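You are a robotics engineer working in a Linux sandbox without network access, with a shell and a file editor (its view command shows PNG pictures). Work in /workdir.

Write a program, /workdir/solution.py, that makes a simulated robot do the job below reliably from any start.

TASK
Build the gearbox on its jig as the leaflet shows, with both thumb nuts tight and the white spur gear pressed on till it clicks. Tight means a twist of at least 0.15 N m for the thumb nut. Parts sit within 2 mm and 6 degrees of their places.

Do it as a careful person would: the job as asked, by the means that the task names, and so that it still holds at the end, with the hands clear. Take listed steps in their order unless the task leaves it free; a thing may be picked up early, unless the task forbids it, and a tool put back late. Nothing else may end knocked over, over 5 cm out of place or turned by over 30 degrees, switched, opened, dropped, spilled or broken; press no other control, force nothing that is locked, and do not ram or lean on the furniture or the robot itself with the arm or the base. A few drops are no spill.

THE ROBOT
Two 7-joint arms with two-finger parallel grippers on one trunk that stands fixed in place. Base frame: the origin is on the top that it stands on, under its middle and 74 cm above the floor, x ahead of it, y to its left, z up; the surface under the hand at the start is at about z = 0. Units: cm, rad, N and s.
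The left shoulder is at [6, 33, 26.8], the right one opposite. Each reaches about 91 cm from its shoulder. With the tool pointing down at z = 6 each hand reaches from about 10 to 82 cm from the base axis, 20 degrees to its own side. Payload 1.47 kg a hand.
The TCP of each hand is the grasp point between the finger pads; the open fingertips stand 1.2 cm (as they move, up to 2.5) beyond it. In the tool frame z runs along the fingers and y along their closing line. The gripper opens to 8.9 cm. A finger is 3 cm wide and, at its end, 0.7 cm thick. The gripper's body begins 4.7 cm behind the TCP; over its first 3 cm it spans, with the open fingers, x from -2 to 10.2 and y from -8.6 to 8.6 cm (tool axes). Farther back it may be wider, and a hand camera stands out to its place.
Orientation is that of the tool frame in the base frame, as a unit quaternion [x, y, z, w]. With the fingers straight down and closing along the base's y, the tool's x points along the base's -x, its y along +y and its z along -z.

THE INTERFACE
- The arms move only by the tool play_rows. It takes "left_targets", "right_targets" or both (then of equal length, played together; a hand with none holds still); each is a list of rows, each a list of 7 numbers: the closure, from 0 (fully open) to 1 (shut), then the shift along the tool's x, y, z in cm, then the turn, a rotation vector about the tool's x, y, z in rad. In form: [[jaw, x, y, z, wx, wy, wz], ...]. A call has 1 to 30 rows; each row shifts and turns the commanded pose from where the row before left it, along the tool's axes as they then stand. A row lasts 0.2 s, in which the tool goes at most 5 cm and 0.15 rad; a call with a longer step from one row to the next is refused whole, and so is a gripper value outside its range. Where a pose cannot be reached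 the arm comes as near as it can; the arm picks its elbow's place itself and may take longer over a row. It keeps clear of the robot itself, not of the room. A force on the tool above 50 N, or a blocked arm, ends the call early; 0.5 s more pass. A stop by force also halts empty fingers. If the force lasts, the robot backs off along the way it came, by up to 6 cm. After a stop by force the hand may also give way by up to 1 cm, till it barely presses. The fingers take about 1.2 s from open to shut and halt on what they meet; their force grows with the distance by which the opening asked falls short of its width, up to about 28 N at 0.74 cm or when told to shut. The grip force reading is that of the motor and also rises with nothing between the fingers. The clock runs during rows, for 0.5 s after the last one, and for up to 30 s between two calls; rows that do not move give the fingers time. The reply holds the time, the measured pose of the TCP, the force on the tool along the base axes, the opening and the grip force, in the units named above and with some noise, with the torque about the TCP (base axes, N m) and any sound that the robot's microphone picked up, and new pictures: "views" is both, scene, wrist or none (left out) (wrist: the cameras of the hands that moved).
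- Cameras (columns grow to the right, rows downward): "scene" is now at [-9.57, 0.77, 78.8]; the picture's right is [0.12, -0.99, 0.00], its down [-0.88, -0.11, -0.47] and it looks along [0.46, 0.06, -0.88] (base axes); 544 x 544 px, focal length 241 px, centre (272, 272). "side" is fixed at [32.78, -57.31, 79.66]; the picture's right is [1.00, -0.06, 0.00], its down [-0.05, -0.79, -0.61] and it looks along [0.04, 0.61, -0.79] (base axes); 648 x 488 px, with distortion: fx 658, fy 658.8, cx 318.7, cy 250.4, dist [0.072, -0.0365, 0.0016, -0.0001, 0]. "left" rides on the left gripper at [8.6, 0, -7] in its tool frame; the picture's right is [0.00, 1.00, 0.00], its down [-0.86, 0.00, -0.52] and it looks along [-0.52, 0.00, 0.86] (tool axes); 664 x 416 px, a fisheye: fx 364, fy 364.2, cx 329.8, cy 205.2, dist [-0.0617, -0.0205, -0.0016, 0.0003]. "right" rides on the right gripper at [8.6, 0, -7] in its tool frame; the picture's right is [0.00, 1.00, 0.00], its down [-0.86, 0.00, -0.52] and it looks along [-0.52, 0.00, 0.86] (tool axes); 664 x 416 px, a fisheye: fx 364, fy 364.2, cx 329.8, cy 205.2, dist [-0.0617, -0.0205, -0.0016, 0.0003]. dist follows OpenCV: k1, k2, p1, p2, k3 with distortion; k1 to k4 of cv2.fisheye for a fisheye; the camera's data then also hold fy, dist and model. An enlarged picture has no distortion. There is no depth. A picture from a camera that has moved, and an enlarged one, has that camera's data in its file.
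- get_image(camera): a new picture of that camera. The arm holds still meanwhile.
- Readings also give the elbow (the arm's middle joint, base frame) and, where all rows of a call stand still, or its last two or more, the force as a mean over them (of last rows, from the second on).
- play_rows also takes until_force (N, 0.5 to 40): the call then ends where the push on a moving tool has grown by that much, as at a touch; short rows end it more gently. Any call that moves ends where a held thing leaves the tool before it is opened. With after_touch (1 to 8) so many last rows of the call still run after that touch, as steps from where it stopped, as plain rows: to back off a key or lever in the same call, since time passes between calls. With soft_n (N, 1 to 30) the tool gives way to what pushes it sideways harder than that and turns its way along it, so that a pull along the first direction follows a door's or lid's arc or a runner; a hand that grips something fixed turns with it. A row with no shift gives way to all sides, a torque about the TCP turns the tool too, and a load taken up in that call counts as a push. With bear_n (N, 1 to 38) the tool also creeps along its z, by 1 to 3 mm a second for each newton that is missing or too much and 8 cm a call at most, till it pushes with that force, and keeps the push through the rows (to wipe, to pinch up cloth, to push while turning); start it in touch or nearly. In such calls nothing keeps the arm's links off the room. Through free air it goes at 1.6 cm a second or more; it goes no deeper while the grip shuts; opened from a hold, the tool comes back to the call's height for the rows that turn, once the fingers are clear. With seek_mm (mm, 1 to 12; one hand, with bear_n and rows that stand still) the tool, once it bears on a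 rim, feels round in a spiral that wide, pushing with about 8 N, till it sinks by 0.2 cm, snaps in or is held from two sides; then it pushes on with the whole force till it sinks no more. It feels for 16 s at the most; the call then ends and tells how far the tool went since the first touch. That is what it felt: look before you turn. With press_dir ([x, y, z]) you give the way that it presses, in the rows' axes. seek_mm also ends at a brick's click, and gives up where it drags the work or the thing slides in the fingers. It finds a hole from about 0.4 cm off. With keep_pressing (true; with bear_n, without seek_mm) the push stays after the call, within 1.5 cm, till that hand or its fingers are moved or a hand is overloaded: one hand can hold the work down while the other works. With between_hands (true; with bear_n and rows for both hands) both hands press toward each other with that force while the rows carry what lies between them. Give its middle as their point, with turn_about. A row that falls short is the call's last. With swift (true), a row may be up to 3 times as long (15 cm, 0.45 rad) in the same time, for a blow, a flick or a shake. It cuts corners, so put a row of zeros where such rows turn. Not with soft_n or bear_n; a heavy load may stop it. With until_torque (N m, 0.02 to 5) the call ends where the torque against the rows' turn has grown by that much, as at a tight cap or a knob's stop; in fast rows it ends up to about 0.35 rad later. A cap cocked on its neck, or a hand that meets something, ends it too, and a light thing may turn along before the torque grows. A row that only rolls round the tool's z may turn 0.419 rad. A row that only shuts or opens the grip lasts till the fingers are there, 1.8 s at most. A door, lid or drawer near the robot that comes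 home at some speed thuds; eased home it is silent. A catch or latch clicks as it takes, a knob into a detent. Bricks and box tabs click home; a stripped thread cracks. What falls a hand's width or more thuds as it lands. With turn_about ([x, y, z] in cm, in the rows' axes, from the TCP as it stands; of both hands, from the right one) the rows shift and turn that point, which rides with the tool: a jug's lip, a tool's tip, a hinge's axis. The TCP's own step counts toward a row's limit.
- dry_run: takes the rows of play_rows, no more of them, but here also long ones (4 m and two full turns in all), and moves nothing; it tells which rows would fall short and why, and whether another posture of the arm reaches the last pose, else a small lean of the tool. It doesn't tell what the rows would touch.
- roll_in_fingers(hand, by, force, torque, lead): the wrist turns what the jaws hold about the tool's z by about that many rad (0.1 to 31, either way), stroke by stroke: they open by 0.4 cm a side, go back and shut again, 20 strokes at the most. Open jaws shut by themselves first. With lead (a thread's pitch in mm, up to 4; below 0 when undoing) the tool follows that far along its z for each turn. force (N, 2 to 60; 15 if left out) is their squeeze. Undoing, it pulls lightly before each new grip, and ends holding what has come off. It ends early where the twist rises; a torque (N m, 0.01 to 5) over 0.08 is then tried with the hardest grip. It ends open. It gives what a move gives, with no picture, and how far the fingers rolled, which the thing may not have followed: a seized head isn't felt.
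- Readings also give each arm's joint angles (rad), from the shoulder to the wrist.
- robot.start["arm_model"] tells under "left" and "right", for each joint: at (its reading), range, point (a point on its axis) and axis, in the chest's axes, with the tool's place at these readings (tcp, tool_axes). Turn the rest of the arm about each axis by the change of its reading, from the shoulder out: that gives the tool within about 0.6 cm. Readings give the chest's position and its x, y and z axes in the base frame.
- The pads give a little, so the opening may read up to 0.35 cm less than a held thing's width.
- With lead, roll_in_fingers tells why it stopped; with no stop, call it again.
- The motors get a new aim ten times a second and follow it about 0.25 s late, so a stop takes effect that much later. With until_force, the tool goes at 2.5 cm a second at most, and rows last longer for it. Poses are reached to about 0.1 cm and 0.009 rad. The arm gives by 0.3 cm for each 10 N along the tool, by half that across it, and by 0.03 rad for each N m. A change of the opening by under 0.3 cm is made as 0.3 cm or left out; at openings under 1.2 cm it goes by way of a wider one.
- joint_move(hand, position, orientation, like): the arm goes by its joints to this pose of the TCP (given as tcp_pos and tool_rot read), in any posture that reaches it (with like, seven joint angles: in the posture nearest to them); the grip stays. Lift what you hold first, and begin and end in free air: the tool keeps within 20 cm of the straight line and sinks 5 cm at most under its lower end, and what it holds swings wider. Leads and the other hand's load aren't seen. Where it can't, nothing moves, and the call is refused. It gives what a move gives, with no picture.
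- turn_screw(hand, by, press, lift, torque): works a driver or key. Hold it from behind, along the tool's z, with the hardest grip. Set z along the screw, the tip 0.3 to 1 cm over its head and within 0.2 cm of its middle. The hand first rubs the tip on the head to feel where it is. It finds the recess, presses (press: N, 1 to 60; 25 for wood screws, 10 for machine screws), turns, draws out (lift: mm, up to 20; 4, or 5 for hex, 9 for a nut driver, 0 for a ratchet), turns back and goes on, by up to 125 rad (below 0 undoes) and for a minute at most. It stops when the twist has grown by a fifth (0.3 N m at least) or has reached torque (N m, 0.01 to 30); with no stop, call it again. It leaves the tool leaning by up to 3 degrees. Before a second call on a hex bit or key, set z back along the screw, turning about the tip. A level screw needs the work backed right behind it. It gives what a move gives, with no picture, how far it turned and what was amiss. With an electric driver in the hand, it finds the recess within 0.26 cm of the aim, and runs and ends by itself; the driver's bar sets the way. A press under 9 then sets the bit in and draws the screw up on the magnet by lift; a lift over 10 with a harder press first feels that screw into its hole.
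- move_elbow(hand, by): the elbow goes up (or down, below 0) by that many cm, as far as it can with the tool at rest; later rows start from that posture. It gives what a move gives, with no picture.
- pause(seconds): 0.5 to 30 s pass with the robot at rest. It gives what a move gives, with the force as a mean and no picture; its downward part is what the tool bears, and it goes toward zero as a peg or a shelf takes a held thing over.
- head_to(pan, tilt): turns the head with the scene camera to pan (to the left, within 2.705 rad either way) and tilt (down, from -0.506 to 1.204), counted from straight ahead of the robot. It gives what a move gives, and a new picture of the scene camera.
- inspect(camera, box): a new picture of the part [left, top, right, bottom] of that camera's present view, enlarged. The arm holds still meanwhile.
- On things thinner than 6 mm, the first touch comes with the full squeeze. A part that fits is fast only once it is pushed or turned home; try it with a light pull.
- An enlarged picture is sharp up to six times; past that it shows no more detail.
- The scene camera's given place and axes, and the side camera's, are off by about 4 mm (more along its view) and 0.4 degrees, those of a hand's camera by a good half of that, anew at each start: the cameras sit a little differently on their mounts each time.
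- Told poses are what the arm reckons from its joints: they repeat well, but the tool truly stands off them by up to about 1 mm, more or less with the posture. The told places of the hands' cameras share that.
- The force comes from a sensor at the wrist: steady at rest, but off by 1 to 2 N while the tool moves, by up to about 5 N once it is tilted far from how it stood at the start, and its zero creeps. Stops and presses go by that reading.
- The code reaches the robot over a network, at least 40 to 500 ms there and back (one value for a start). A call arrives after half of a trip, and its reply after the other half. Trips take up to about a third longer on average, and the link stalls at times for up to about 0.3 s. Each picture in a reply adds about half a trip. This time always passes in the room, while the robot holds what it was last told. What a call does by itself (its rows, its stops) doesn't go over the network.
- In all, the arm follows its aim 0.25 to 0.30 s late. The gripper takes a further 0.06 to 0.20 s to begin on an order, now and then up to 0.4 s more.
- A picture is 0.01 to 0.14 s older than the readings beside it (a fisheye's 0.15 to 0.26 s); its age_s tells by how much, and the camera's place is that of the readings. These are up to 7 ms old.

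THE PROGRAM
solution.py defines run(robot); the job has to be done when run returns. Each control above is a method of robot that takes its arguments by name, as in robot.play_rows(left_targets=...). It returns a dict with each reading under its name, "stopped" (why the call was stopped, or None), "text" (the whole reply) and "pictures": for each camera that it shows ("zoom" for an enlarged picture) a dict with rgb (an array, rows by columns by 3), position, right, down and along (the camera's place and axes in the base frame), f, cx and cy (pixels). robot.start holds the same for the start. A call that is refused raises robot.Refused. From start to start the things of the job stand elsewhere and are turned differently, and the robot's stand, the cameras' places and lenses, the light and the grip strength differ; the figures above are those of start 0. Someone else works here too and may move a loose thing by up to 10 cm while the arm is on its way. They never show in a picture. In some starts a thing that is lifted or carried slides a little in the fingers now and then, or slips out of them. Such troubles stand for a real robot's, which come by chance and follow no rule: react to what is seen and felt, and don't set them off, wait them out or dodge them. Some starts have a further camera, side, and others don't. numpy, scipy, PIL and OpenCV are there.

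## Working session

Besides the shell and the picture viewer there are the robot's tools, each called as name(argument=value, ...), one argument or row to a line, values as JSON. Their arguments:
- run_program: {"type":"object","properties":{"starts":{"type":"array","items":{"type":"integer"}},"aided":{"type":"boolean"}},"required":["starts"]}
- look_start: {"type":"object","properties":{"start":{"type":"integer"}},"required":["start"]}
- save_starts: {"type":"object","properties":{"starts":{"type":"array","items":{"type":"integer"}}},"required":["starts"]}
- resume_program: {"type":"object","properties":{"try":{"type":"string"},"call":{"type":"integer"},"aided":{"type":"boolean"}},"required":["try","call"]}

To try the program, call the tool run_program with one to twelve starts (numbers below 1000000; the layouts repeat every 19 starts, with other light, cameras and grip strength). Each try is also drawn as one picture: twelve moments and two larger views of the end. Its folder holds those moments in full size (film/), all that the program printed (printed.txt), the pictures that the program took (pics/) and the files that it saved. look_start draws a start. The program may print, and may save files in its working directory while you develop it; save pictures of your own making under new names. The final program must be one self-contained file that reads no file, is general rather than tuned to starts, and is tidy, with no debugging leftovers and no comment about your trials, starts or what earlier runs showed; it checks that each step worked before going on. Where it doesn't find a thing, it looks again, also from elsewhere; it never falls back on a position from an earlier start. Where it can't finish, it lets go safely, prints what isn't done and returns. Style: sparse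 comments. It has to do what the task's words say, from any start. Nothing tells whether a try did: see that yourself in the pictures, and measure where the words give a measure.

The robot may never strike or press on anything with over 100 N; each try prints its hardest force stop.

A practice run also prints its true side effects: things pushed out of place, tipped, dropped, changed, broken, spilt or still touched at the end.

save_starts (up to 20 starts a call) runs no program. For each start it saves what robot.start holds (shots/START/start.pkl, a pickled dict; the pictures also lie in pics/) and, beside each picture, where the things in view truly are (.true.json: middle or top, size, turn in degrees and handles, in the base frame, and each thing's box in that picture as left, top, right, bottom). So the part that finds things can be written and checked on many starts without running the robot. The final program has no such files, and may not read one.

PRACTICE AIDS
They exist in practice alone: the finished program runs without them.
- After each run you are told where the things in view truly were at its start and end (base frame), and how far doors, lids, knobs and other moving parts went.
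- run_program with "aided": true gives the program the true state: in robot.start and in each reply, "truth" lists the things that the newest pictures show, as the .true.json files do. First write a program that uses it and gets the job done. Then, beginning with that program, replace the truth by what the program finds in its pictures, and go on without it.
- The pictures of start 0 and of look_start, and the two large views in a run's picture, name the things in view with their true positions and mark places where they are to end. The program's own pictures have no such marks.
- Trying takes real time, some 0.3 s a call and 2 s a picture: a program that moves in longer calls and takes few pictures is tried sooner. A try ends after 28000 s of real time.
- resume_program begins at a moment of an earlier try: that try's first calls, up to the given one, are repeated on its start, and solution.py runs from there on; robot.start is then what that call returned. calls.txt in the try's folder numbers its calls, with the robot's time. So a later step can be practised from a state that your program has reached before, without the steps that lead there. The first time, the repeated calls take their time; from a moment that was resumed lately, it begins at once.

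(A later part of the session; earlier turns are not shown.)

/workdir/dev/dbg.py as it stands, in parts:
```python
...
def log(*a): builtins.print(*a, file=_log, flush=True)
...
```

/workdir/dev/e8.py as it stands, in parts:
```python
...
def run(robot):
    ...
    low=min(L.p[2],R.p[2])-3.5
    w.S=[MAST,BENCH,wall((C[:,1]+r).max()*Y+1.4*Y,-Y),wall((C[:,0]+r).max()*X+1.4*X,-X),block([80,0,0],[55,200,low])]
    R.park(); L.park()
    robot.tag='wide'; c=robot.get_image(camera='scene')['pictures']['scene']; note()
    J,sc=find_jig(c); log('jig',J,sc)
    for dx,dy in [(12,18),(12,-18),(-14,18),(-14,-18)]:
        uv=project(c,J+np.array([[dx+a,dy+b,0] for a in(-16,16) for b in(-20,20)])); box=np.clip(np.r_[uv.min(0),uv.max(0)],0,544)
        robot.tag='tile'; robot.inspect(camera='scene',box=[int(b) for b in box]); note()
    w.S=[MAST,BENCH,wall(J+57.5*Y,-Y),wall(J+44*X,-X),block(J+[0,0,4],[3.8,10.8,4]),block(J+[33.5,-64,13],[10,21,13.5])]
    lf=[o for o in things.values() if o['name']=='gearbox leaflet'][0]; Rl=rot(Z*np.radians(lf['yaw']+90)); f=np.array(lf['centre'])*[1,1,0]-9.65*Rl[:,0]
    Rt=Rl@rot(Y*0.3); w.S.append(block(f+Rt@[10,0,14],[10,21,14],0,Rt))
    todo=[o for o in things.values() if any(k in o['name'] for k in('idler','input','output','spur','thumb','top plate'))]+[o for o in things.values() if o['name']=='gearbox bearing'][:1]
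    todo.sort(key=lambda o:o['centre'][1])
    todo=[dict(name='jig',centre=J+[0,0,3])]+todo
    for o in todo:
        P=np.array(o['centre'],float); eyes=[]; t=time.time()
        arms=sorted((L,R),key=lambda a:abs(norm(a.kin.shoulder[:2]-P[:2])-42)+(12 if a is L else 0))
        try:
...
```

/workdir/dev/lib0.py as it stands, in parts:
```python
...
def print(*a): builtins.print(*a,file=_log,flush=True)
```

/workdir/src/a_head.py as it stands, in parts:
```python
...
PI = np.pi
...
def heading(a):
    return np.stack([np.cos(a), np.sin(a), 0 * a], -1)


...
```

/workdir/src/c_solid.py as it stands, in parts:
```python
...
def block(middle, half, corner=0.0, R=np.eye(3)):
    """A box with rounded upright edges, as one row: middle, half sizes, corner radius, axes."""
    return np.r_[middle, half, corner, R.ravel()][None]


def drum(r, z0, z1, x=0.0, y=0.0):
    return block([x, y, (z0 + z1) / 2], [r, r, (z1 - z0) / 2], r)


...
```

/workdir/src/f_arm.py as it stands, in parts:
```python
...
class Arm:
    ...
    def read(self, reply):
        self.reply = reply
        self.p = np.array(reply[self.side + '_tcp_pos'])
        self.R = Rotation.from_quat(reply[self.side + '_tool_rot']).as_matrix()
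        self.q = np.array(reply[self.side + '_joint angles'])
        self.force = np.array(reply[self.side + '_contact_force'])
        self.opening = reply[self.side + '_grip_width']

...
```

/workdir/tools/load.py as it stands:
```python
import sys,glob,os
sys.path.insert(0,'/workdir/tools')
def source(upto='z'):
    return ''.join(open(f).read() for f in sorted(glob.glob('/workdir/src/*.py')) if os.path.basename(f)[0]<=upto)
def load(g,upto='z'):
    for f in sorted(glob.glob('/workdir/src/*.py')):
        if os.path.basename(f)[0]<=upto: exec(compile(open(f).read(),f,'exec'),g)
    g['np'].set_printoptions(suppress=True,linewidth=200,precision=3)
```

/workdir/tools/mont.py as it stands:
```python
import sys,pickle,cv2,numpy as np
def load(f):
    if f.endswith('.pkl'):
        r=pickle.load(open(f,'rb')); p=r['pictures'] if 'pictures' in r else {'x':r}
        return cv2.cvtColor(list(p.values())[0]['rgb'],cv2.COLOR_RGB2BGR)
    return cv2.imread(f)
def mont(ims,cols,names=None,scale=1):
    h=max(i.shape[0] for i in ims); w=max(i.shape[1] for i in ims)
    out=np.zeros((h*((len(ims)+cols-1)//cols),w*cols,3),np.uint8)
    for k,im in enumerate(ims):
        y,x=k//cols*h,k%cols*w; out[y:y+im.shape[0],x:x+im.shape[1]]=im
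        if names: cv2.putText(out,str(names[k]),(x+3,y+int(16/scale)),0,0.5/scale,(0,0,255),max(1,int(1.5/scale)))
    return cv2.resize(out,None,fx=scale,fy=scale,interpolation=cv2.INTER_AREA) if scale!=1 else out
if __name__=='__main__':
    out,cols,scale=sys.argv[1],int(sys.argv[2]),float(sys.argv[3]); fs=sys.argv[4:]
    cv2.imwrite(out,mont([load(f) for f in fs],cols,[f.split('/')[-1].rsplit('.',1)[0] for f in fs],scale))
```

```bash
cd /workdir; ls runs; for d in runs/012*; do echo $d; grep -c . $d/log.txt; tail -1 $d/log.txt; done; cat runs/012_start11/log.txt | cut -c1-170
```

```text
002_start0
003_start0
004_start0
005_start0
006_start0
007_start0
008_start0
009_start0
010_start0
011_start0
012_start1
012_start11
012_start13
runs/012_start1
10
   [9] pic scene tile
runs/012_start11
76
real 101.1176245212555
runs/012_start13
76
real 105.51869821548462
   [1] t4 jm r [ 22.14 -33.01  50.06] [-0.01 -0.8   0.01  1.85  0.    2.09 -0.01]
   [2] t6 jm l [37.79 10.15 43.23] [ 0.86 -0.24 -0.19  1.7  -0.04  1.68 -2.47]
   [3] t7 jm l [35.39 10.79 38.12] [ 0.84 -0.24 -0.16  1.83 -0.03  1.68 -2.29]
   [4] t10 jm l [31.26 14.77 44.6 ] [ 0.53 -0.37  0.08  1.75  0.    1.88 -0.74]
   [5] t12 jm l [19.91 19.06 51.11] [ 0.28 -0.64  0.25  1.69  0.09  2.16 -0.18]
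   [6] t13 jm l [22.12 32.98 50.06] [-0.   -0.8  -0.    1.85  0.01  2.09  0.  ]
   [7] pic scene wide
jig [24.   -9.02  0.  ] 1.45
   [8] pic scene tile
   [9] pic scene tile
   [10] pic scene tile
   [11] pic scene tile
jig [24.   -9.02  3.  ] right cost 4.09 plan 0.06
   [12] t17 jm r [ 32.97 -14.2   14.39] [ 0.26 -0.38  0.35  2.66  0.17  0.85  1.  ]
   [13] pic right jig
jig [24.   -9.02  3.  ] right cost 3.71 plan 0.08
   [14] t19 jm r [34.   -6.34 14.39] [ 0.39 -0.17  0.37  2.47  0.08  0.83  0.44]
   [15] pic right jig
jig [24.   -9.02  3.  ] right cost 3.95 plan 0.08
   [16] t23 jm r [15.03 -3.85 14.39] [ 0.87 -0.49  0.41  2.73  0.25  0.89 -1.55]
   [17] pic right jig
jig [24.   -9.02  3.  ] right cost 4.22 plan 0.12
   [18] t25 jm r [ 13.99 -11.71  14.39] [ 0.94 -0.86  0.29  2.95  0.26  1.04 -2.4 ]
   [19] pic right jig
input gear [ 38.3 -38.4   2.6] right cost 0.66 plan 0.09
   [20] t28 jm r [ 36.99 -38.05  11.8 ] [ 0.57 -0.47 -0.76  2.72 -0.44  0.83 -2.71]
   [21] pic right input gear
input gear [ 38.3 -38.4   2.6] right cost 0.27 plan 0.09
   [22] t31 jm r [ 38.3  -37.04  11.8 ] [ 0.48 -0.38 -0.62  2.69 -0.31  0.78 -1.46]
   [23] pic right input gear
spur gear [ 37.9 -22.6   0.8] right cost 0.20 plan 0.10
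   [24] t33 jm r [ 37.22 -21.43  10.  ] [ 0.65 -0.25 -0.3   2.7  -0.13  0.68 -1.65]
   [25] pic right spur gear
spur gear [ 37.9 -22.6   0.8] right cost 0.23 plan 0.09
   [26] t36 jm r [ 38.85 -21.64  10.  ] [ 0.47 -0.19 -0.15  2.65 -0.04  0.68 -0.42] OFF [ 0.56 -0.19 -0.23  2.65 -0.07  0.68 -0.4 ]
   [27] pic right spur gear
idler gear [ 21.9 -21.1   2.1] right cost 1.51 plan 0.10
   [28] t38 jm r [ 23.21 -21.45  11.3 ] [ 0.59 -0.88 -0.01  3.07 -0.    0.96  0.85]
   [29] pic right idler gear
idler gear [ 21.9 -21.1   2.1] right cost 1.25 plan 0.10
   [30] t41 jm r [ 21.55 -22.4   11.29] [ 0.32 -1.07  0.38  3.11  0.37  1.09  2.16]
   [31] pic right idler gear
output gear [ 40.3 -13.    2.1] right cost 0.73 plan 0.08
   [32] t44 jm r [ 39.62 -14.17  11.3 ] [ 0.45 -0.09  0.06  2.51  0.01  0.73  2.6 ]
   [33] pic right output gear
output gear [ 40.3 -13.    2.1] right cost 0.55 plan 0.07
   [34] t46 jm r [ 39.68 -14.18  19.32] [ 0.44 -0.24  0.07  2.4   0.02  0.98  2.59]
   [35] t52 jm r [ 39.34 -12.05  11.3 ] [ 0.64 -0.07 -0.08  2.48 -0.01  0.73 -1.79] OFF [ 0.5  -0.07  0.06  2.48  0.01  0.73 -1.8 ]
   [36] pic right output gear
top plate [32.7 -7.8  0.5] right cost 0.13 plan 0.07
   [37] t54 jm r [30.72 -4.37 13.96] [ 0.75 -0.18  0.11  2.5   0.03  0.81 -1.25]
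   [38] pic right top plate
top plate [32.7 -7.8  0.5] right cost 0.19 plan 0.09
   [39] t56 jm r [35.5  -5.   13.96] [ 0.6  -0.08  0.15  2.4   0.02  0.82 -0.04]
   [40] pic right top plate
thumb nut [36.5  4.9  0.6] right cost 0.33 plan 0.06
   [41] t58 jm r [37.17  6.07  9.8 ] [ 0.67  0.28  0.23  2.1  -0.09  0.78 -0.09] OFF [ 0.72  0.28  0.18  2.1  -0.07  0.77 -0.1 ]
   [42] pic right thumb nut
thumb nut [36.5  4.9  0.6] right cost 0.24 plan 0.07
   [43] t61 jm r [35.54  5.85  9.8 ] [ 0.73  0.25  0.2   2.14 -0.07  0.76 -1.39] OFF [ 0.78  0.24  0.14  2.14 -0.05  0.76 -1.4 ]
   [44] pic right thumb nut
thumb nut [41.1  4.9  0.6] right cost 0.14 plan 0.12
   [45] t63 jm r [40.14  5.86  9.8 ] [ 0.68  0.33  0.17  2.02 -0.08  0.8  -1.45]
   [46] pic right thumb nut
thumb nut [41.1  4.9  0.6] right cost 0.31 plan 0.09
   [47] t66 jm r [39.79  4.55  9.8 ] [ 0.62  0.29  0.22  2.08 -0.09  0.78 -2.5 ]
   [48] pic right thumb nut
gearbox bearing [23.4 20.2  1.7] right cost 0.23 plan 0.06
   [49] t67 jm r [22.44 19.24 10.9 ] [ 0.88  0.43  0.43  1.87 -0.23  0.89 -2.51]
   [50] pic right gearbox bearing
gearbox bearing [23.4 20.2  1.7] right cost 0.20 plan 0.10
   [51] t70 jm r [22.23 20.87 10.9 ] [ 0.95  0.47  0.38  1.81 -0.21  0.91 -1.2 ]
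   [52] pic right gearbox bearing
   [53] t72 jm r [40.83 -8.84 36.42] [ 0.47 -0.17  0.18  1.83 -0.1   1.49 -0.61]
   [54] t74 jm r [ 22.14 -33.01  50.06] [ 0.   -0.8  -0.    1.85  0.    2.09  0.01]
real 101.1176245212555
```

```bash
cd /workdir && python3 - <<'EOF'
s=open('dev/e8.py').read()
s=s.replace("lf=[o for o in things.values() if o['name']=='gearbox leaflet'][0]","lf=([o for o in things.values() if o['name']=='gearbox leaflet']+[dict(yaw=-90,centre=J+[26.6,9,0])])[0]")
s=s.replace("block(J+[0,0,4],[3.8,10.8,4])","block(J+[0,0,1.5],[3.8,10.8,1.5]),drum(.6,0,7.6,J[0],J[1]+7.6),drum(.6,0,7.6,J[0],J[1]-7.6)")
open('dev/e8.py','w').write(s)
EOF
cat src/a_head.py src/b_kin.py src/c_solid.py src/f_arm.py dev/dbg.py dev/e8.py > solution.py
```

```text
(no output)
```

run_program(
  starts=[1,2,3,4,5,8,12,16],
  aided=true,
)

```text
start 1: the program ran to its end; ended at 86 s after 62 calls; force stops 0; side effects: none; picture: runs/013_start1/film.png
truly, at the start (base frame, cm): gearbox bearing middle [22.3, 58.3, 1.7], turned -98.0 degrees; gearbox bearing middle [27.0, 57.7, 1.7], turned -98.0 degrees; gearbox bearing middle [31.8, 57.0, 1.7], turned -98.0 degrees; gearbox bearing middle [21.6, 53.5, 1.7], turned -98.0 degrees; gearbox bearing middle [26.4, 52.9, 1.7], turned -98.0 degrees; gearbox bearing middle [31.1, 52.3, 1.7], turned -98.0 degrees; output gear middle [34.9, 36.3, 2.1], turned -29.0 degrees; idler gear middle [12.0, 18.0, 1.8], turned 57.0 degrees; input gear middle [49.2, 11.4, 2.6], turned -5.0 degrees; top plate middle [7.6, 55.7, 0.5], turned -67.0 degrees; thumb nut middle [15.1, 30.6, 0.6], turned 32.0 degrees; thumb nut middle [37.7, 12.0, 0.6], turned -33.0 degrees; spur gear middle [32.8, 25.1, 0.8], turned -43.0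 degrees; light bar middle [40.5, -10.0, 1.1], turned 0.0 degrees; sand board middle [24.0, -6.1, 1.7], turned 0.0 degrees; clamp nut middle [35.0, -13.0, 0.6], turned -90.0 degrees
truly, at the end (base frame, cm): gearbox bearing middle [22.3, 58.3, 1.7], turned -98.0 degrees; gearbox bearing middle [27.0, 57.7, 1.7], turned -98.0 degrees; gearbox bearing middle [31.8, 57.0, 1.7], turned -98.0 degrees; gearbox bearing middle [21.6, 53.5, 1.7], turned -98.0 degrees; gearbox bearing middle [26.4, 52.9, 1.7], turned -98.0 degrees; gearbox bearing middle [31.1, 52.3, 1.7], turned -98.0 degrees; output gear middle [34.9, 36.3, 2.1], turned -29.0 degrees; idler gear middle [12.0, 18.0, 1.8], turned 57.0 degrees; input gear middle [49.2, 11.4, 2.6], turned -5.0 degrees; top plate middle [7.6, 55.7, 0.5], turned -67.0 degrees; thumb nut middle [15.1, 30.6, 0.6], turned 32.0 degrees; thumb nut middle [37.7, 12.0, 0.6], turned -33.0 degrees; spur gear middle [32.8, 25.1, 0.8], turned -43.0 degrees

start 2: the program ran to its end; ended at 120 s after 66 calls; force stops 0; side effects: none; picture: runs/013_start2/film.png
truly, at the start (base frame, cm): gearbox bearing middle [13.4, 59.1, 1.7], turned -82.0 degrees; gearbox bearing middle [18.1, 59.8, 1.7], turned -82.0 degrees; gearbox bearing middle [22.9, 60.5, 1.7], turned -82.0 degrees; gearbox bearing middle [14.0, 54.4, 1.7], turned -82.0 degrees; gearbox bearing middle [18.8, 55.0, 1.7], turned -82.0 degrees; gearbox bearing middle [23.5, 55.7, 1.7], turned -82.0 degrees; output gear middle [47.1, 16.8, 2.1], turned -119.0 degrees; idler gear middle [9.8, 13.9, 2.1], turned -168.0 degrees; input gear middle [23.2, 43.2, 2.6], turned 135.0 degrees; top plate middle [40.2, 35.1, 0.5], turned -111.0 degrees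; thumb nut middle [17.2, 36.3, 0.6], turned -160.0 degrees; thumb nut middle [37.9, 56.0, 0.6], turned 163.0 degrees; spur gear middle [24.2, 32.4, 1.3], turned 117.0 degrees; light bar middle [45.5, -5.0, 1.1], turned 0.0 degrees; clamp nut middle [40.0, -8.0, 0.6], turned -90.0 degrees; sand board middle [29.0, -1.1, 1.7], turned 0.0 degrees
truly, at the end (base frame, cm): gearbox bearing middle [13.4, 59.1, 1.7], turned -82.0 degrees; gearbox bearing middle [18.1, 59.8, 1.7], turned -82.0 degrees; gearbox bearing middle [22.9, 60.5, 1.7], turned -82.0 degrees; gearbox bearing middle [14.0, 54.4, 1.7], turned -82.0 degrees; gearbox bearing middle [18.8, 55.0, 1.7], turned -82.0 degrees; gearbox bearing middle [23.5, 55.7, 1.7], turned -82.0 degrees; output gear middle [47.1, 16.8, 2.1], turned -119.0 degrees; idler gear middle [9.8, 13.9, 2.1], turned -168.0 degrees; input gear middle [23.2, 43.2, 2.6], turned 135.0 degrees; top plate middle [40.2, 35.1, 0.5], turned -111.0 degrees; thumb nut middle [17.2, 36.3, 0.6], turned -160.0 degrees; thumb nut middle [37.9, 56.0, 0.6], turned 163.0 degrees; spur gear middle [24.2, 32.4, 1.3], turned 117.0 degrees

start 3: the program ran to its end; ended at 71 s after 56 calls; force stops 0; side effects: none; picture: runs/013_start3/film.png
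truly, at the start (base frame, cm): gearbox bearing middle [14.7, 22.4, 1.7], turned -72.0 degrees; gearbox bearing middle [19.3, 23.9, 1.7], turned -72.0 degrees; gearbox bearing middle [23.8, 25.3, 1.7], turned -72.0 degrees; gearbox bearing middle [16.2, 17.9, 1.7], turned -72.0 degrees; gearbox bearing middle [20.7, 19.3, 1.7], turned -72.0 degrees; gearbox bearing middle [25.3, 20.8, 1.7], turned -72.0 degrees; output gear middle [13.6, -5.3, 2.1], turned -23.0 degrees; idler gear middle [24.6, -3.3, 2.1], turned -161.0 degrees; input gear middle [16.1, 4.5, 3.4], turned 6.0 degrees; top plate middle [33.3, -0.1, 0.5], turned -103.0 degrees; thumb nut middle [30.9, 30.0, 0.6], turned 0.0 degrees; thumb nut middle [32.6, 12.4, 0.6], turned -8.0 degrees; spur gear middle [12.0, -16.5, 2.0], turned 85.0 degrees; gearbox leaflet middle [51.7, -0.3, 13.3], turned -87.0 degrees; bearing board middle [20.0, 21.6, 0.8], turned -72.0 degrees; gear block middle [15.8, -19.2, 0.6], turned -106.0 degrees
truly, at the end (base frame, cm): gearbox bearing middle [14.7, 22.4, 1.7], turned -72.0 degrees; gearbox bearing middle [19.3, 23.9, 1.7], turned -72.0 degrees; gearbox bearing middle [23.8, 25.3, 1.7], turned -72.0 degrees; gearbox bearing middle [16.2, 17.9, 1.7], turned -72.0 degrees; gearbox bearing middle [20.7, 19.3, 1.7], turned -72.0 degrees; gearbox bearing middle [25.3, 20.8, 1.7], turned -72.0 degrees; output gear middle [13.6, -5.3, 2.1], turned -23.0 degrees; idler gear middle [24.6, -3.3, 2.1], turned -161.0 degrees; input gear middle [16.1, 4.5, 3.4], turned 6.0 degrees; top plate middle [33.3, -0.1, 0.5], turned -103.0 degrees; thumb nut middle [30.9, 30.0, 0.6], turned 0.0 degrees; thumb nut middle [32.6, 12.4, 0.6], turned -8.0 degrees; spur gear middle [12.0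, -16.5, 2.0], turned 85.0 degrees

start 4: the program ran to its end; ended at 92 s after 61 calls; force stops 0; side effects: none; picture: runs/013_start4/film.png
truly, at the start (base frame, cm): gearbox bearing middle [10.1, 22.4, 1.7], turned -118.0 degrees; gearbox bearing middle [14.3, 20.1, 1.7], turned -118.0 degrees; gearbox bearing middle [18.6, 17.9, 1.7], turned -118.0 degrees; gearbox bearing middle [7.9, 18.1, 1.7], turned -118.0 degrees; gearbox bearing middle [12.1, 15.9, 1.7], turned -118.0 degrees; gearbox bearing middle [16.3, 13.6, 1.7], turned -118.0 degrees; output gear middle [12.0, -17.1, 2.1], turned -148.0 degrees; idler gear middle [31.2, -2.0, 1.8], turned -156.0 degrees; input gear middle [38.3, 5.1, 2.6], turned -159.0 degrees; top plate middle [35.2, 6.2, 0.5], turned -84.0 degrees; thumb nut middle [36.7, 21.8, 0.6], turned 148.0 degrees; thumb nut middle [15.4, -9.6, 0.6], turned -88.0 degrees; spur gear middle [38.0, -13.2, 0.8], turned -86.0 degrees; gearbox leaflet middle [56.1, 7.6, 13.3], turned -84.0 degrees; gear block middle [26.3, -19.0, 0.6], turned -90.0 degrees; bearing board middle [13.2, 18.0, 0.8], turned -118.0 degrees
truly, at the end (base frame, cm): gearbox bearing middle [10.1, 22.4, 1.7], turned -118.0 degrees; gearbox bearing middle [14.3, 20.1, 1.7], turned -118.0 degrees; gearbox bearing middle [18.6, 17.9, 1.7], turned -118.0 degrees; gearbox bearing middle [7.9, 18.1, 1.7], turned -118.0 degrees; gearbox bearing middle [12.1, 15.9, 1.7], turned -118.0 degrees; gearbox bearing middle [16.3, 13.6, 1.7], turned -118.0 degrees; output gear middle [12.0, -17.1, 2.1], turned -148.0 degrees; idler gear middle [31.2, -2.0, 1.8], turned -156.0 degrees; input gear middle [38.3, 5.1, 2.6], turned -159.0 degrees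; top plate middle [35.2, 6.2, 0.5], turned -84.0 degrees; thumb nut middle [36.7, 21.8, 0.6], turned 148.0 degrees; thumb nut middle [15.4, -9.6, 0.6], turned -88.0 degrees; spur gear middle [38.0, -13.2, 0.8], turned -86.0 degrees

start 5: the program ran to its end; ended at 68 s after 52 calls; force stops 0; side effects: none; picture: runs/013_start5/film.png
truly, at the start (base frame, cm): gearbox bearing middle [25.2, 18.5, 1.7], turned -55.0 degrees; gearbox bearing middle [29.1, 21.2, 1.7], turned -55.0 degrees; gearbox bearing middle [33.0, 24.0, 1.7], turned -55.0 degrees; gearbox bearing middle [27.9, 14.5, 1.7], turned -55.0 degrees; gearbox bearing middle [31.8, 17.3, 1.7], turned -55.0 degrees; gearbox bearing middle [35.8, 20.1, 1.7], turned -55.0 degrees; output gear middle [21.5, -13.1, 2.1], turned 132.0 degrees; idler gear middle [45.0, -22.4, 2.1], turned 172.0 degrees; input gear middle [37.6, 3.7, 2.6], turned 176.0 degrees; top plate middle [44.4, -0.2, 0.5], turned 81.0 degrees; thumb nut middle [19.2, -0.5, 0.6], turned -173.0 degrees; thumb nut middle [23.0, 7.2, 0.6], turned 84.0 degrees; spur gear middle [45.3, -10.5, 1.3], turned 104.0 degrees; bearing board middle [30.5, 19.3, 0.8], turned -55.0 degrees; gearbox leaflet middle [60.9, -7.7, 13.3], turned -88.0 degrees; gear block middle [31.3, -24.0, 0.6], turned -90.0 degrees
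truly, at the end (base frame, cm): gearbox bearing middle [25.2, 18.5, 1.7], turned -55.0 degrees; gearbox bearing middle [29.1, 21.2, 1.7], turned -55.0 degrees; gearbox bearing middle [33.0, 24.0, 1.7], turned -55.0 degrees; gearbox bearing middle [27.9, 14.5, 1.7], turned -55.0 degrees; gearbox bearing middle [31.8, 17.3, 1.7], turned -55.0 degrees; gearbox bearing middle [35.8, 20.1, 1.7], turned -55.0 degrees; output gear middle [21.5, -13.1, 2.1], turned 132.0 degrees; idler gear middle [45.0, -22.4, 2.1], turned 172.0 degrees; input gear middle [37.6, 3.7, 2.6], turned 176.0 degrees; top plate middle [44.4, -0.2, 0.5], turned 81.0 degrees; thumb nut middle [19.2, -0.5, 0.6], turned -173.0 degrees; thumb nut middle [23.0, 7.2, 0.6], turned 84.0 degrees; spur gear middle [45.3, -10.5, 1.3], turned 104.0 degrees

start 8: the program ran to its end; ended at 77 s after 59 calls; force stops 0; side effects: none; picture: runs/013_start8/film.png
truly, at the start (base frame, cm): gearbox bearing middle [35.6, 16.5, 1.7], turned -98.0 degrees; gearbox bearing middle [40.4, 15.9, 1.7], turned -98.0 degrees; gearbox bearing middle [45.2, 15.2, 1.7], turned -98.0 degrees; gearbox bearing middle [35.0, 11.8, 1.7], turned -98.0 degrees; gearbox bearing middle [39.7, 11.1, 1.7], turned -98.0 degrees; gearbox bearing middle [44.5, 10.5, 1.7], turned -98.0 degrees; output gear middle [18.0, -7.7, 2.1], turned -52.0 degrees; idler gear middle [43.5, -17.2, 2.1], turned -82.0 degrees; input gear middle [20.5, -31.2, 2.6], turned -20.0 degrees; top plate middle [42.2, -3.4, 0.5], turned -78.0 degrees; thumb nut middle [27.6, 30.6, 0.6], turned -76.0 degrees; thumb nut middle [11.1, -3.7, 0.6], turned 75.0 degrees; spur gear middle [34.0, -13.6, 1.4], turned 166.0 degrees; gearbox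 leaflet middle [61.0, -6.2, 13.3], turned -92.0 degrees; gear block middle [31.3, -24.0, 0.6], turned -90.0 degrees; bearing board middle [40.1, 13.5, 0.8], turned -98.0 degrees
truly, at the end (base frame, cm): gearbox bearing middle [35.6, 16.5, 1.7], turned -98.0 degrees; gearbox bearing middle [40.4, 15.9, 1.7], turned -98.0 degrees; gearbox bearing middle [45.2, 15.2, 1.7], turned -98.0 degrees; gearbox bearing middle [35.0, 11.8, 1.7], turned -98.0 degrees; gearbox bearing middle [39.7, 11.1, 1.7], turned -98.0 degrees; gearbox bearing middle [44.5, 10.5, 1.7], turned -98.0 degrees; output gear middle [18.0, -7.7, 2.1], turned -52.0 degrees; idler gear middle [43.5, -17.2, 2.1], turned -82.0 degrees; input gear middle [20.5, -31.2, 2.6], turned -20.0 degrees; top plate middle [42.2, -3.4, 0.5], turned -78.0 degrees; thumb nut middle [27.6, 30.6, 0.6], turned -76.0 degrees; thumb nut middle [11.1, -3.7, 0.6], turned 75.0 degrees; spur gear middle [34.0, -13.6, 1.4], turned 166.0 degrees

start 12: the program ran to its end; ended at 85 s after 58 calls; force stops 0; side effects: none; picture: runs/013_start12/film.png
truly, at the start (base frame, cm): gearbox bearing middle [20.0, 24.6, 1.7], turned -117.0 degrees; gearbox bearing middle [24.3, 22.4, 1.7], turned -117.0 degrees; gearbox bearing middle [28.6, 20.3, 1.7], turned -117.0 degrees; gearbox bearing middle [17.9, 20.3, 1.7], turned -117.0 degrees; gearbox bearing middle [22.2, 18.1, 1.7], turned -117.0 degrees; gearbox bearing middle [26.5, 16.0, 1.7], turned -117.0 degrees; output gear middle [31.6, -22.2, 2.1], turned -147.0 degrees; idler gear middle [48.0, -32.6, 1.8], turned -87.0 degrees; input gear middle [17.0, -0.1, 2.6], turned -109.0 degrees; top plate middle [39.6, -7.2, 0.5], turned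 82.0 degrees; thumb nut middle [47.0, -6.6, 0.6], turned -146.0 degrees; thumb nut middle [42.9, 9.5, 0.6], turned 102.0 degrees; spur gear middle [35.6, -8.9, 1.4], turned -149.0 degrees; gearbox leaflet middle [59.8, -1.0, 13.3], turned -90.0 degrees; gear block middle [38.9, -26.9, 0.6], turned -98.0 degrees; sand board middle [29.0, -41.1, 1.7], turned 0.0 degrees
truly, at the end (base frame, cm): gearbox bearing middle [20.0, 24.6, 1.7], turned -117.0 degrees; gearbox bearing middle [24.3, 22.4, 1.7], turned -117.0 degrees; gearbox bearing middle [28.6, 20.3, 1.7], turned -117.0 degrees; gearbox bearing middle [17.9, 20.3, 1.7], turned -117.0 degrees; gearbox bearing middle [22.2, 18.1, 1.7], turned -117.0 degrees; gearbox bearing middle [26.5, 16.0, 1.7], turned -117.0 degrees; output gear middle [31.6, -22.2, 2.1], turned -147.0 degrees; idler gear middle [48.0, -32.6, 1.8], turned -87.0 degrees; input gear middle [17.0, -0.1, 2.6], turned -109.0 degrees; top plate middle [39.6, -7.2, 0.5], turned 82.0 degrees; thumb nut middle [47.0, -6.6, 0.6], turned -146.0 degrees; thumb nut middle [42.9, 9.5, 0.6], turned 102.0 degrees; spur gear middle [35.6, -8.9, 1.4], turned -149.0 degrees

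start 16: the program ran to its end; ended at 95 s after 63 calls; force stops 0; side effects: none; picture: runs/013_start16/film.png
truly, at the start (base frame, cm): gearbox bearing middle [4.3, 13.8, 1.7], turned -54.0 degrees; gearbox bearing middle [8.1, 16.6, 1.7], turned -54.0 degrees; gearbox bearing middle [12.0, 19.4, 1.7], turned -54.0 degrees; gearbox bearing middle [7.1, 9.9, 1.7], turned -54.0 degrees; gearbox bearing middle [11.0, 12.7, 1.7], turned -54.0 degrees; gearbox bearing middle [14.8, 15.5, 1.7], turned -54.0 degrees; output gear middle [6.3, -21.1, 2.1], turned 101.0 degrees; idler gear middle [29.7, -18.9, 2.1], turned -98.0 degrees; input gear middle [7.5, 4.1, 2.6], turned 70.0 degrees; top plate middle [31.4, 2.7, 0.5], turned -90.0 degrees; thumb nut middle [32.5, 24.7, 0.6], turned 35.0 degrees; thumb nut middle [35.7, -9.0, 0.6], turned -3.0 degrees; spur gear middle [29.9, -27.9, 0.8], turned 144.0 degrees; gearbox leaflet middle [50.1, -1.6, 13.3], turned -88.0 degrees; light bar middle [35.5, -40.0, 1.1], turned 0.0 degrees; clamp nut middle [30.0, -43.0, 0.6], turned -90.0 degrees
truly, at the end (base frame, cm): gearbox bearing middle [4.3, 13.8, 1.7], turned -54.0 degrees; gearbox bearing middle [8.1, 16.6, 1.7], turned -54.0 degrees; gearbox bearing middle [12.0, 19.4, 1.7], turned -54.0 degrees; gearbox bearing middle [7.1, 9.9, 1.7], turned -54.0 degrees; gearbox bearing middle [11.0, 12.7, 1.7], turned -54.0 degrees; gearbox bearing middle [14.8, 15.5, 1.7], turned -54.0 degrees; output gear middle [6.3, -21.1, 2.1], turned 101.0 degrees; idler gear middle [29.7, -18.9, 2.1], turned -98.0 degrees; input gear middle [7.5, 4.1, 2.6], turned 70.0 degrees; top plate middle [31.4, 2.7, 0.5], turned -90.0 degrees; thumb nut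 middle [32.5, 24.7, 0.6], turned 35.0 degrees; thumb nut middle [35.7, -9.0, 0.6], turned -3.0 degrees; spur gear middle [29.9, -27.9, 0.8], turned 144.0 degrees
```

```bash
cd /workdir; for d in runs/013*; do echo $d $(tail -1 $d/log.txt) $(stat -c %y $d/log.txt | cut -c12-19); grep -h 'REFUSED\|Error\|Trouble\|stopped\|^jig \[.*\] [01]' $d/log.txt | cut -c1-260; done
```

```text
runs/013_start1 real 112.2354347705841 10:57:26
jig [24.05 31.65  0.  ] 1.3243589743589743
runs/013_start12 real 103.48832440376282 10:57:48
jig [30.   -4.41  0.  ] 1.4487179487179487
runs/013_start16 real 124.25794434547424 10:57:39
jig [19.48  0.96  0.  ] 1.4487179487179487
runs/013_start2 real 133.3995759487152 10:57:47
jig [29.68 36.73  0.  ] 1.4487179487179487
runs/013_start3 real 101.90614676475525 10:57:16
jig [19.77  0.76  0.  ] 1.373076923076923
runs/013_start4 real 113.33727860450745 10:57:56
jig [24.96  1.92  0.  ] 1.4487179487179487
runs/013_start5 real 91.62190365791321 10:57:37
jig [29.9  -3.68  0.  ] 1.4487179487179487
runs/013_start8 real 102.16636729240417 10:57:43
jig [29.23 -4.08  0.  ] 1.4487179487179487
```

```bash
cd /workdir && cat > tools/pics.py <<'EOF'
import pickle,glob,cv2,sys,numpy as np
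sys.path.insert(0,'/workdir/tools')
from mont import mont
def getpic(f):
    d=pickle.load(open(f,'rb')); d['pic']['rgb']=cv2.imdecode(d['pic']['rgb'],1); d['file']=f; return d
def pics(run,tag=None,cam=None):
    out=[]
    for f in sorted(glob.glob('/workdir/runs/%s/p[0-9]*.pkl'%run)):
        d=pickle.load(open(f,'rb'))
        if (tag is None or tag in d['tag']) and (cam is None or d['cam'] in cam): out.append(getpic(f))
    return out
def bgr(d): return np.ascontiguousarray(d['pic']['rgb'][...,::-1])
def label(d): return d['file'].split('/')[-2][4:].replace('start','s')+' '+d['file'][-8:-4].lstrip('0')
if __name__=='__main__':
    cols,scale=int(sys.argv[1]),float(sys.argv[2]); D=[]
    for a in sys.argv[3:]:
        run,sel=a.split(':')
        D+=[getpic('/workdir/runs/%s/p%04d.pkl'%(run,int(n))) for n in sel.split(',')] if sel[0].isdigit() else pics(run,sel)
    cv2.imwrite('/workdir/view/a.png',mont([bgr(d) for d in D],cols,[label(d) for d in D],scale))
EOF
python3 tools/pics.py 4 0.8 013_start1:tile 012_start13:tile 013_start16:tile
```

```text
(no output)
```

View /workdir/view/a.png

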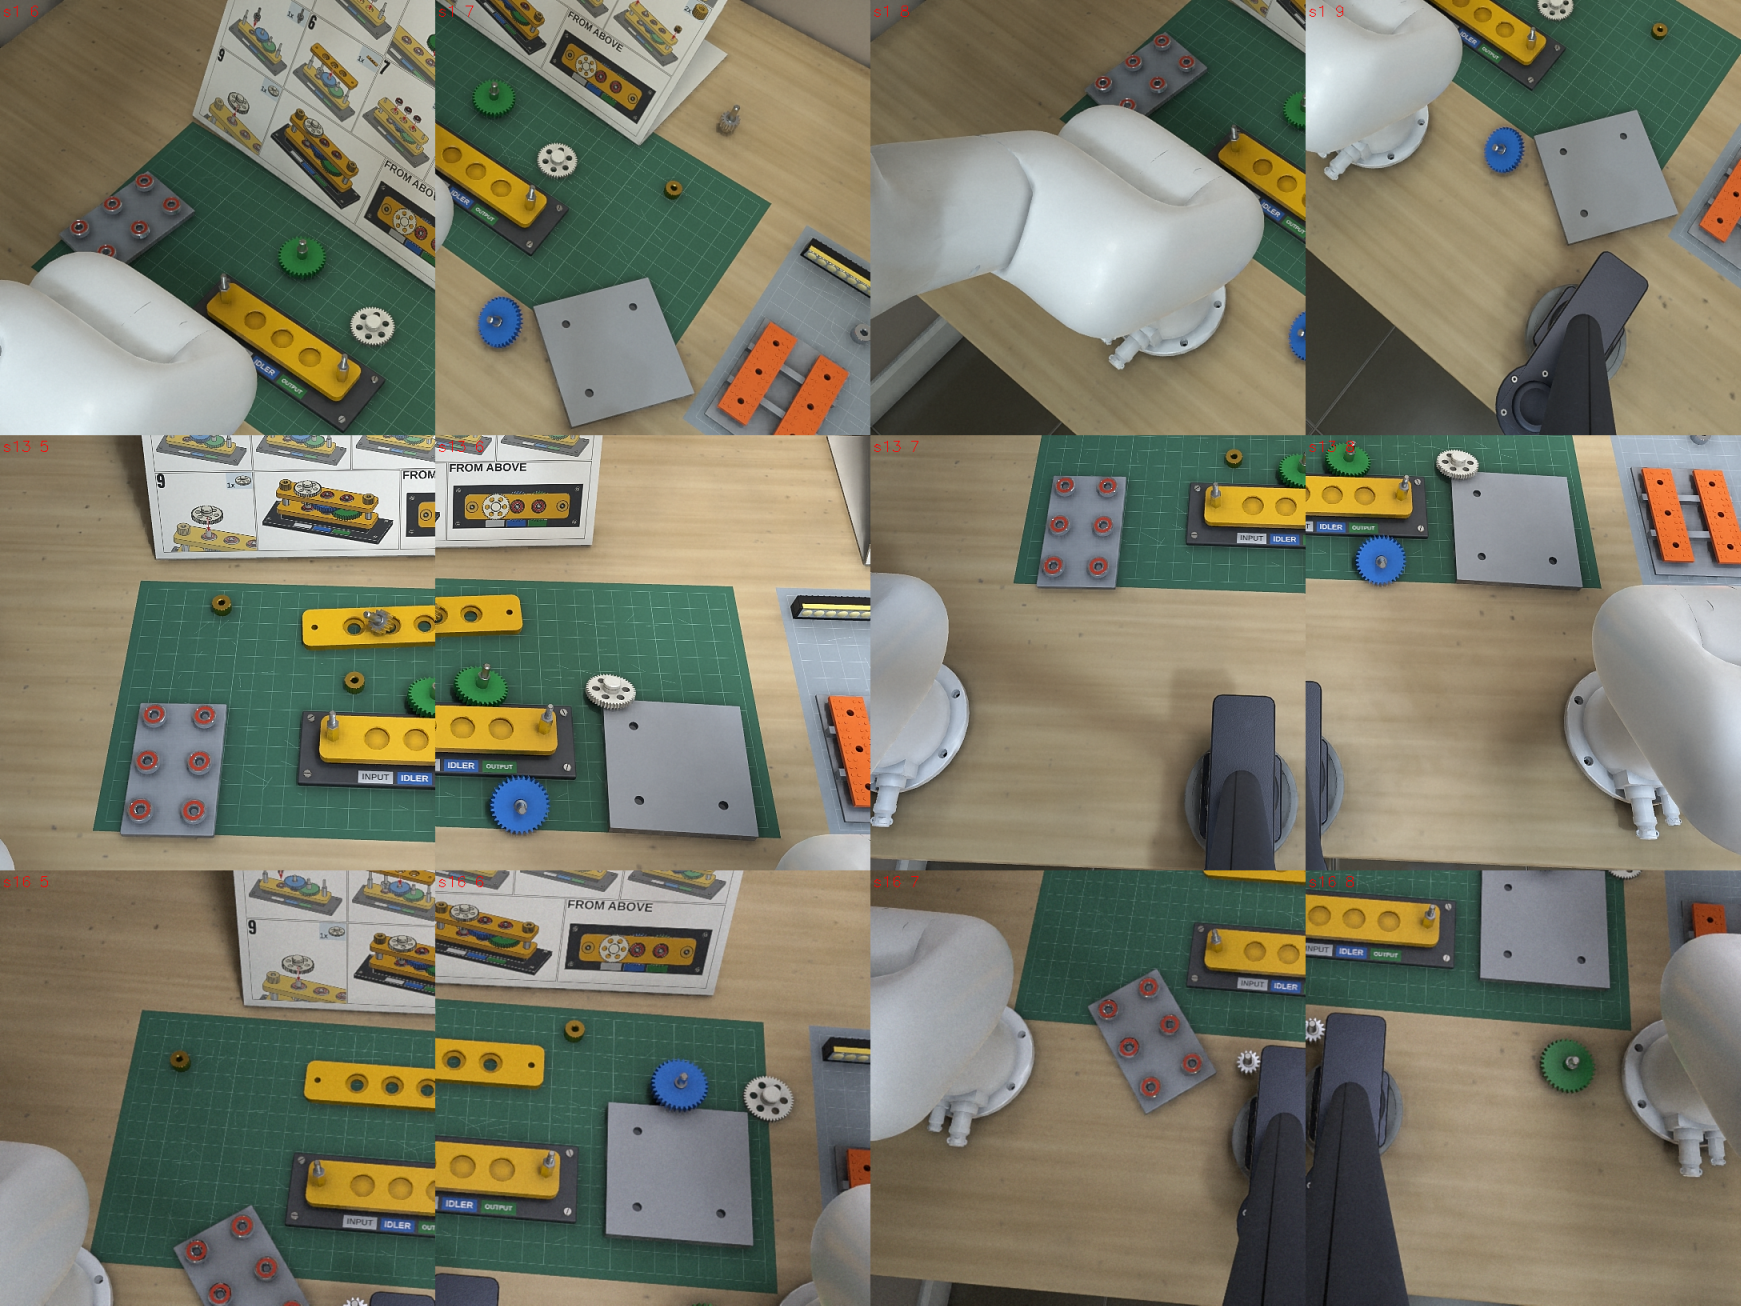

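```bash
cd /workdir && python3 tools/pics.py 7 0.38 $(for r in 013_start1 013_start2 013_start3 013_start4 013_start8 012_start11 012_start13 013_start16; do echo $r:input; done) $(for r in 013_start1 013_start2 012_start13 013_start12; do echo $r:idler $r:spur; done) $(for r in 013_start1 013_start8; do echo $r:nut; done) 013_start12:output
```

```text
(no output)
```

View /workdir/view/a.png

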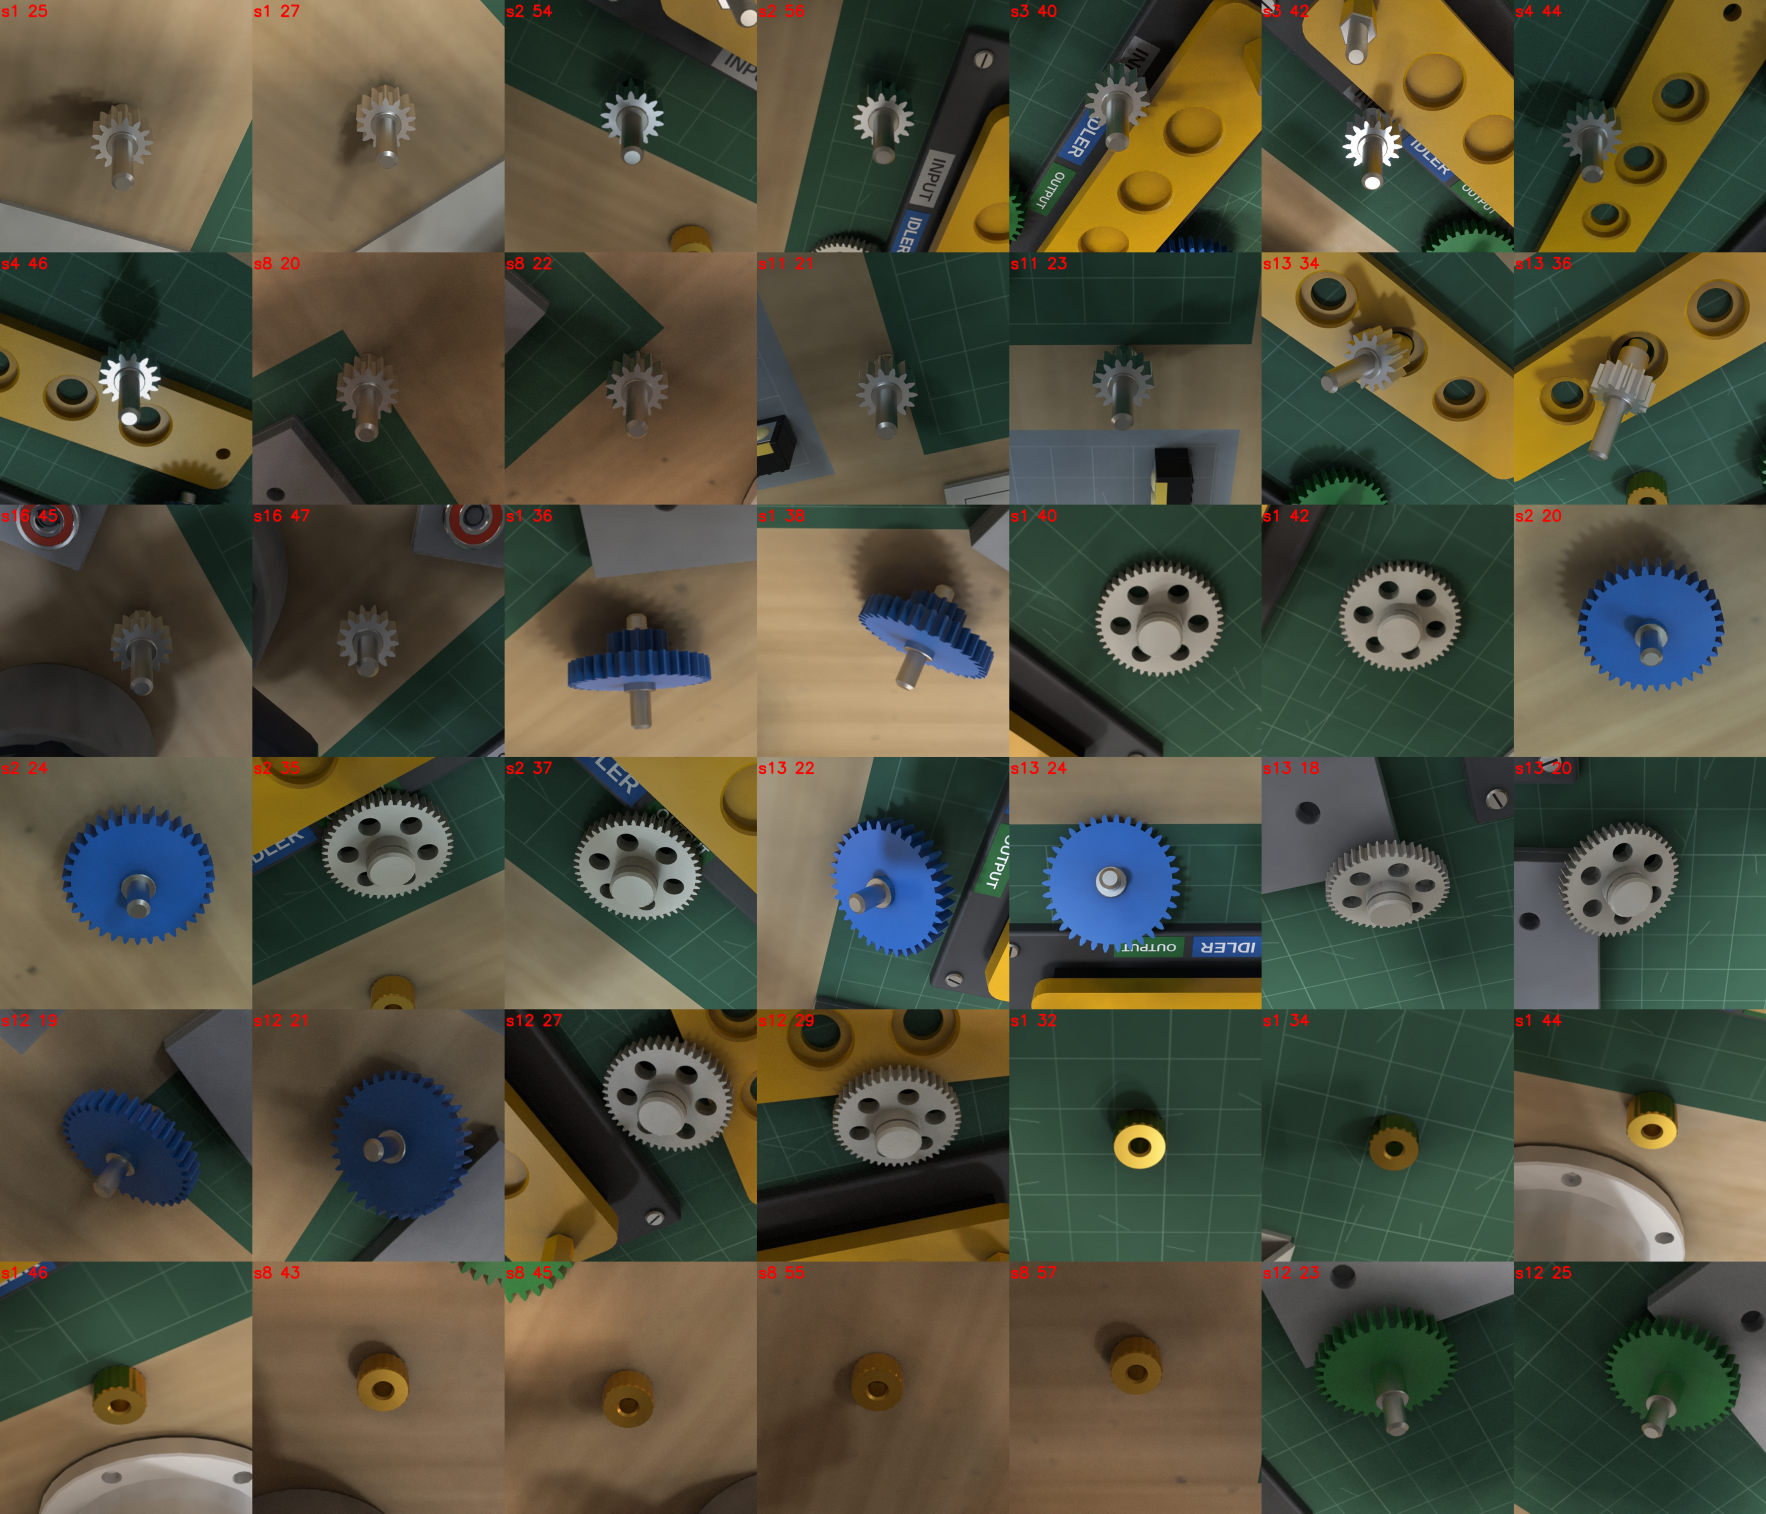

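```bash
cd /workdir && cat > dev/t_col.py <<'EOF'
import sys; sys.path.insert(0,'/workdir/tools')
from load import load; load(globals(),'c')
from pics import *
import os
JIG={1:(24.5,31),2:(29.5,36),3:(19.5,1),4:(24.5,1),5:(29.5,-4),8:(29.5,-4),11:(24.5,-9),12:(29.5,-4),13:(29.5,-4),16:(19.5,1)}
def project(c,P):
    d=P-c['position']; return np.stack([d@c['right'],d@c['down']],-1)/(d@c['along'])[...,None]*c['f']+[c['cx'],c['cy']]
F={'output gear':(1.8,1.6),'idler gear':(1.8,2.6),'thumb nut':(0.68,1.2),'gearbox bearing':(0.76,0.7),'spur gear':(2.05,0.6),'top plate':(1.7,0.9),'gear block':(2,1.2),'input gear':(0.72,2.7)}
S={}
for run in sorted(glob.glob('runs/01[23]_*')):
    run=os.path.basename(run); J=JIG[int(run.split('start')[1])]
    for d in pics(run):
        if d['tag']=='wide': continue
        c=d['pic']; im=cv2.GaussianBlur(c['rgb'].astype(np.float32),(0,0),1); h,w=im.shape[:2]
        L=[(o['name'],o['centre'][:2],F[o['name']][0],o['foot_top_z'][0]+F[o['name']][1]) for o in d['truth'] or [] if o['name'] in F and not o['tilt']]
        L+=[('mat',np.add(J,v),1.5,0) for v in [(14,24),(-5,-26),(6,12)]]+[('wood',np.add(J,v),1.5,0) for v in [(-12,10),(-12,-12),(22,-34)]]+[('jig',J,1.7,2.9),('base',np.add(J,(0,-9.9)),0.5,0.8)]
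        for n,xy,r,z in L:
            if d['cam']=='scene' and r<1: continue
            uv=project(c,np.r_[xy,z]+r*heading(np.arange(24)*PI/12)).astype(int)
            if uv.min()<0 or uv[:,0].max()>=w or uv[:,1].max()>=h: continue
            v=np.median(im[uv[:,1],uv[:,0]],0); l=np.log(v+6)
            S.setdefault(n,[]).append([l[0]-l[1],l[1]-l[2],v.max(),v.max()/np.median(im.max(2))])
for n,v in S.items():
    v=np.array(v); print('%-16s'%n,len(v),*[np.round(np.percentile(v[:,k],[2,10,50,90,98]),2) for k in (0,1,3)],np.percentile(v[:,2],[2,50,98]).astype(int))
EOF
python3 dev/t_col.py
```

```text
output gear      50 [-0.9  -0.83 -0.66 -0.46 -0.36] [0.27 0.32 0.51 0.65 0.65] [0.75 0.77 1.05 1.34 1.56] [ 58  99 159]
spur gear        28 [-0.04 -0.03  0.01  0.06  0.07] [-0.01  0.02  0.07  0.1   0.11] [1.16 1.28 1.94 2.49 2.65] [ 88 160 245]
mat              124 [-0.53 -0.51 -0.44 -0.03  0.06] [-0.04  0.04  0.18  0.23  0.27] [0.36 0.51 0.81 1.08 1.33] [ 29  74 154]
wood             85 [-0.79 -0.03  0.1   0.18  0.24] [-0.55 -0.04  0.22  0.3   0.34] [0.35 0.92 1.29 1.95 2.13] [ 26 154 234]
jig              93 [0.16 0.2  0.25 0.3  0.36] [0.46 0.7  1.37 1.89 1.99] [1.15 1.41 1.8  2.37 2.61] [122 184 246]
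top plate        69 [0.01 0.17 0.27 0.31 0.39] [0.13 0.57 1.46 1.82 1.94] [1.29 1.41 1.91 2.52 2.63] [103 172 242]
idler gear       34 [-0.79 -0.69 -0.59 -0.34  0.08] [-0.6  -0.57 -0.51 -0.4   0.29] [0.35 0.93 1.48 1.96 2.25] [ 23 141 207]
base             57 [-0.1  -0.04  0.12  0.32  0.38] [-0.09 -0.05  0.14  1.53  1.6 ] [0.32 0.52 0.99 2.13 2.4 ] [ 23  73 208]
input gear       46 [-0.08 -0.03  0.02  0.08  0.13] [-0.02 -0.02  0.05  0.15  0.19] [0.28 0.83 1.18 2.28 3.08] [ 19  86 237]
gear block       17 [-0.05 -0.04  0.01  0.08  0.12] [-0.08 -0.05  0.    0.23  0.25] [0.29 0.33 1.38 1.88 1.97] [ 18 102 164]
thumb nut        92 [-0.26  0.02  0.22  0.29  0.35] [0.15 0.49 0.89 1.02 1.09] [0.43 0.79 1.4  2.54 3.26] [ 35 101 253]
gearbox bearing  91 [0.02 0.05 0.33 0.95 1.08] [-0.06 -0.    0.12  0.24  0.32] [0.3  0.36 1.14 1.74 1.94] [ 21 104 154]
```

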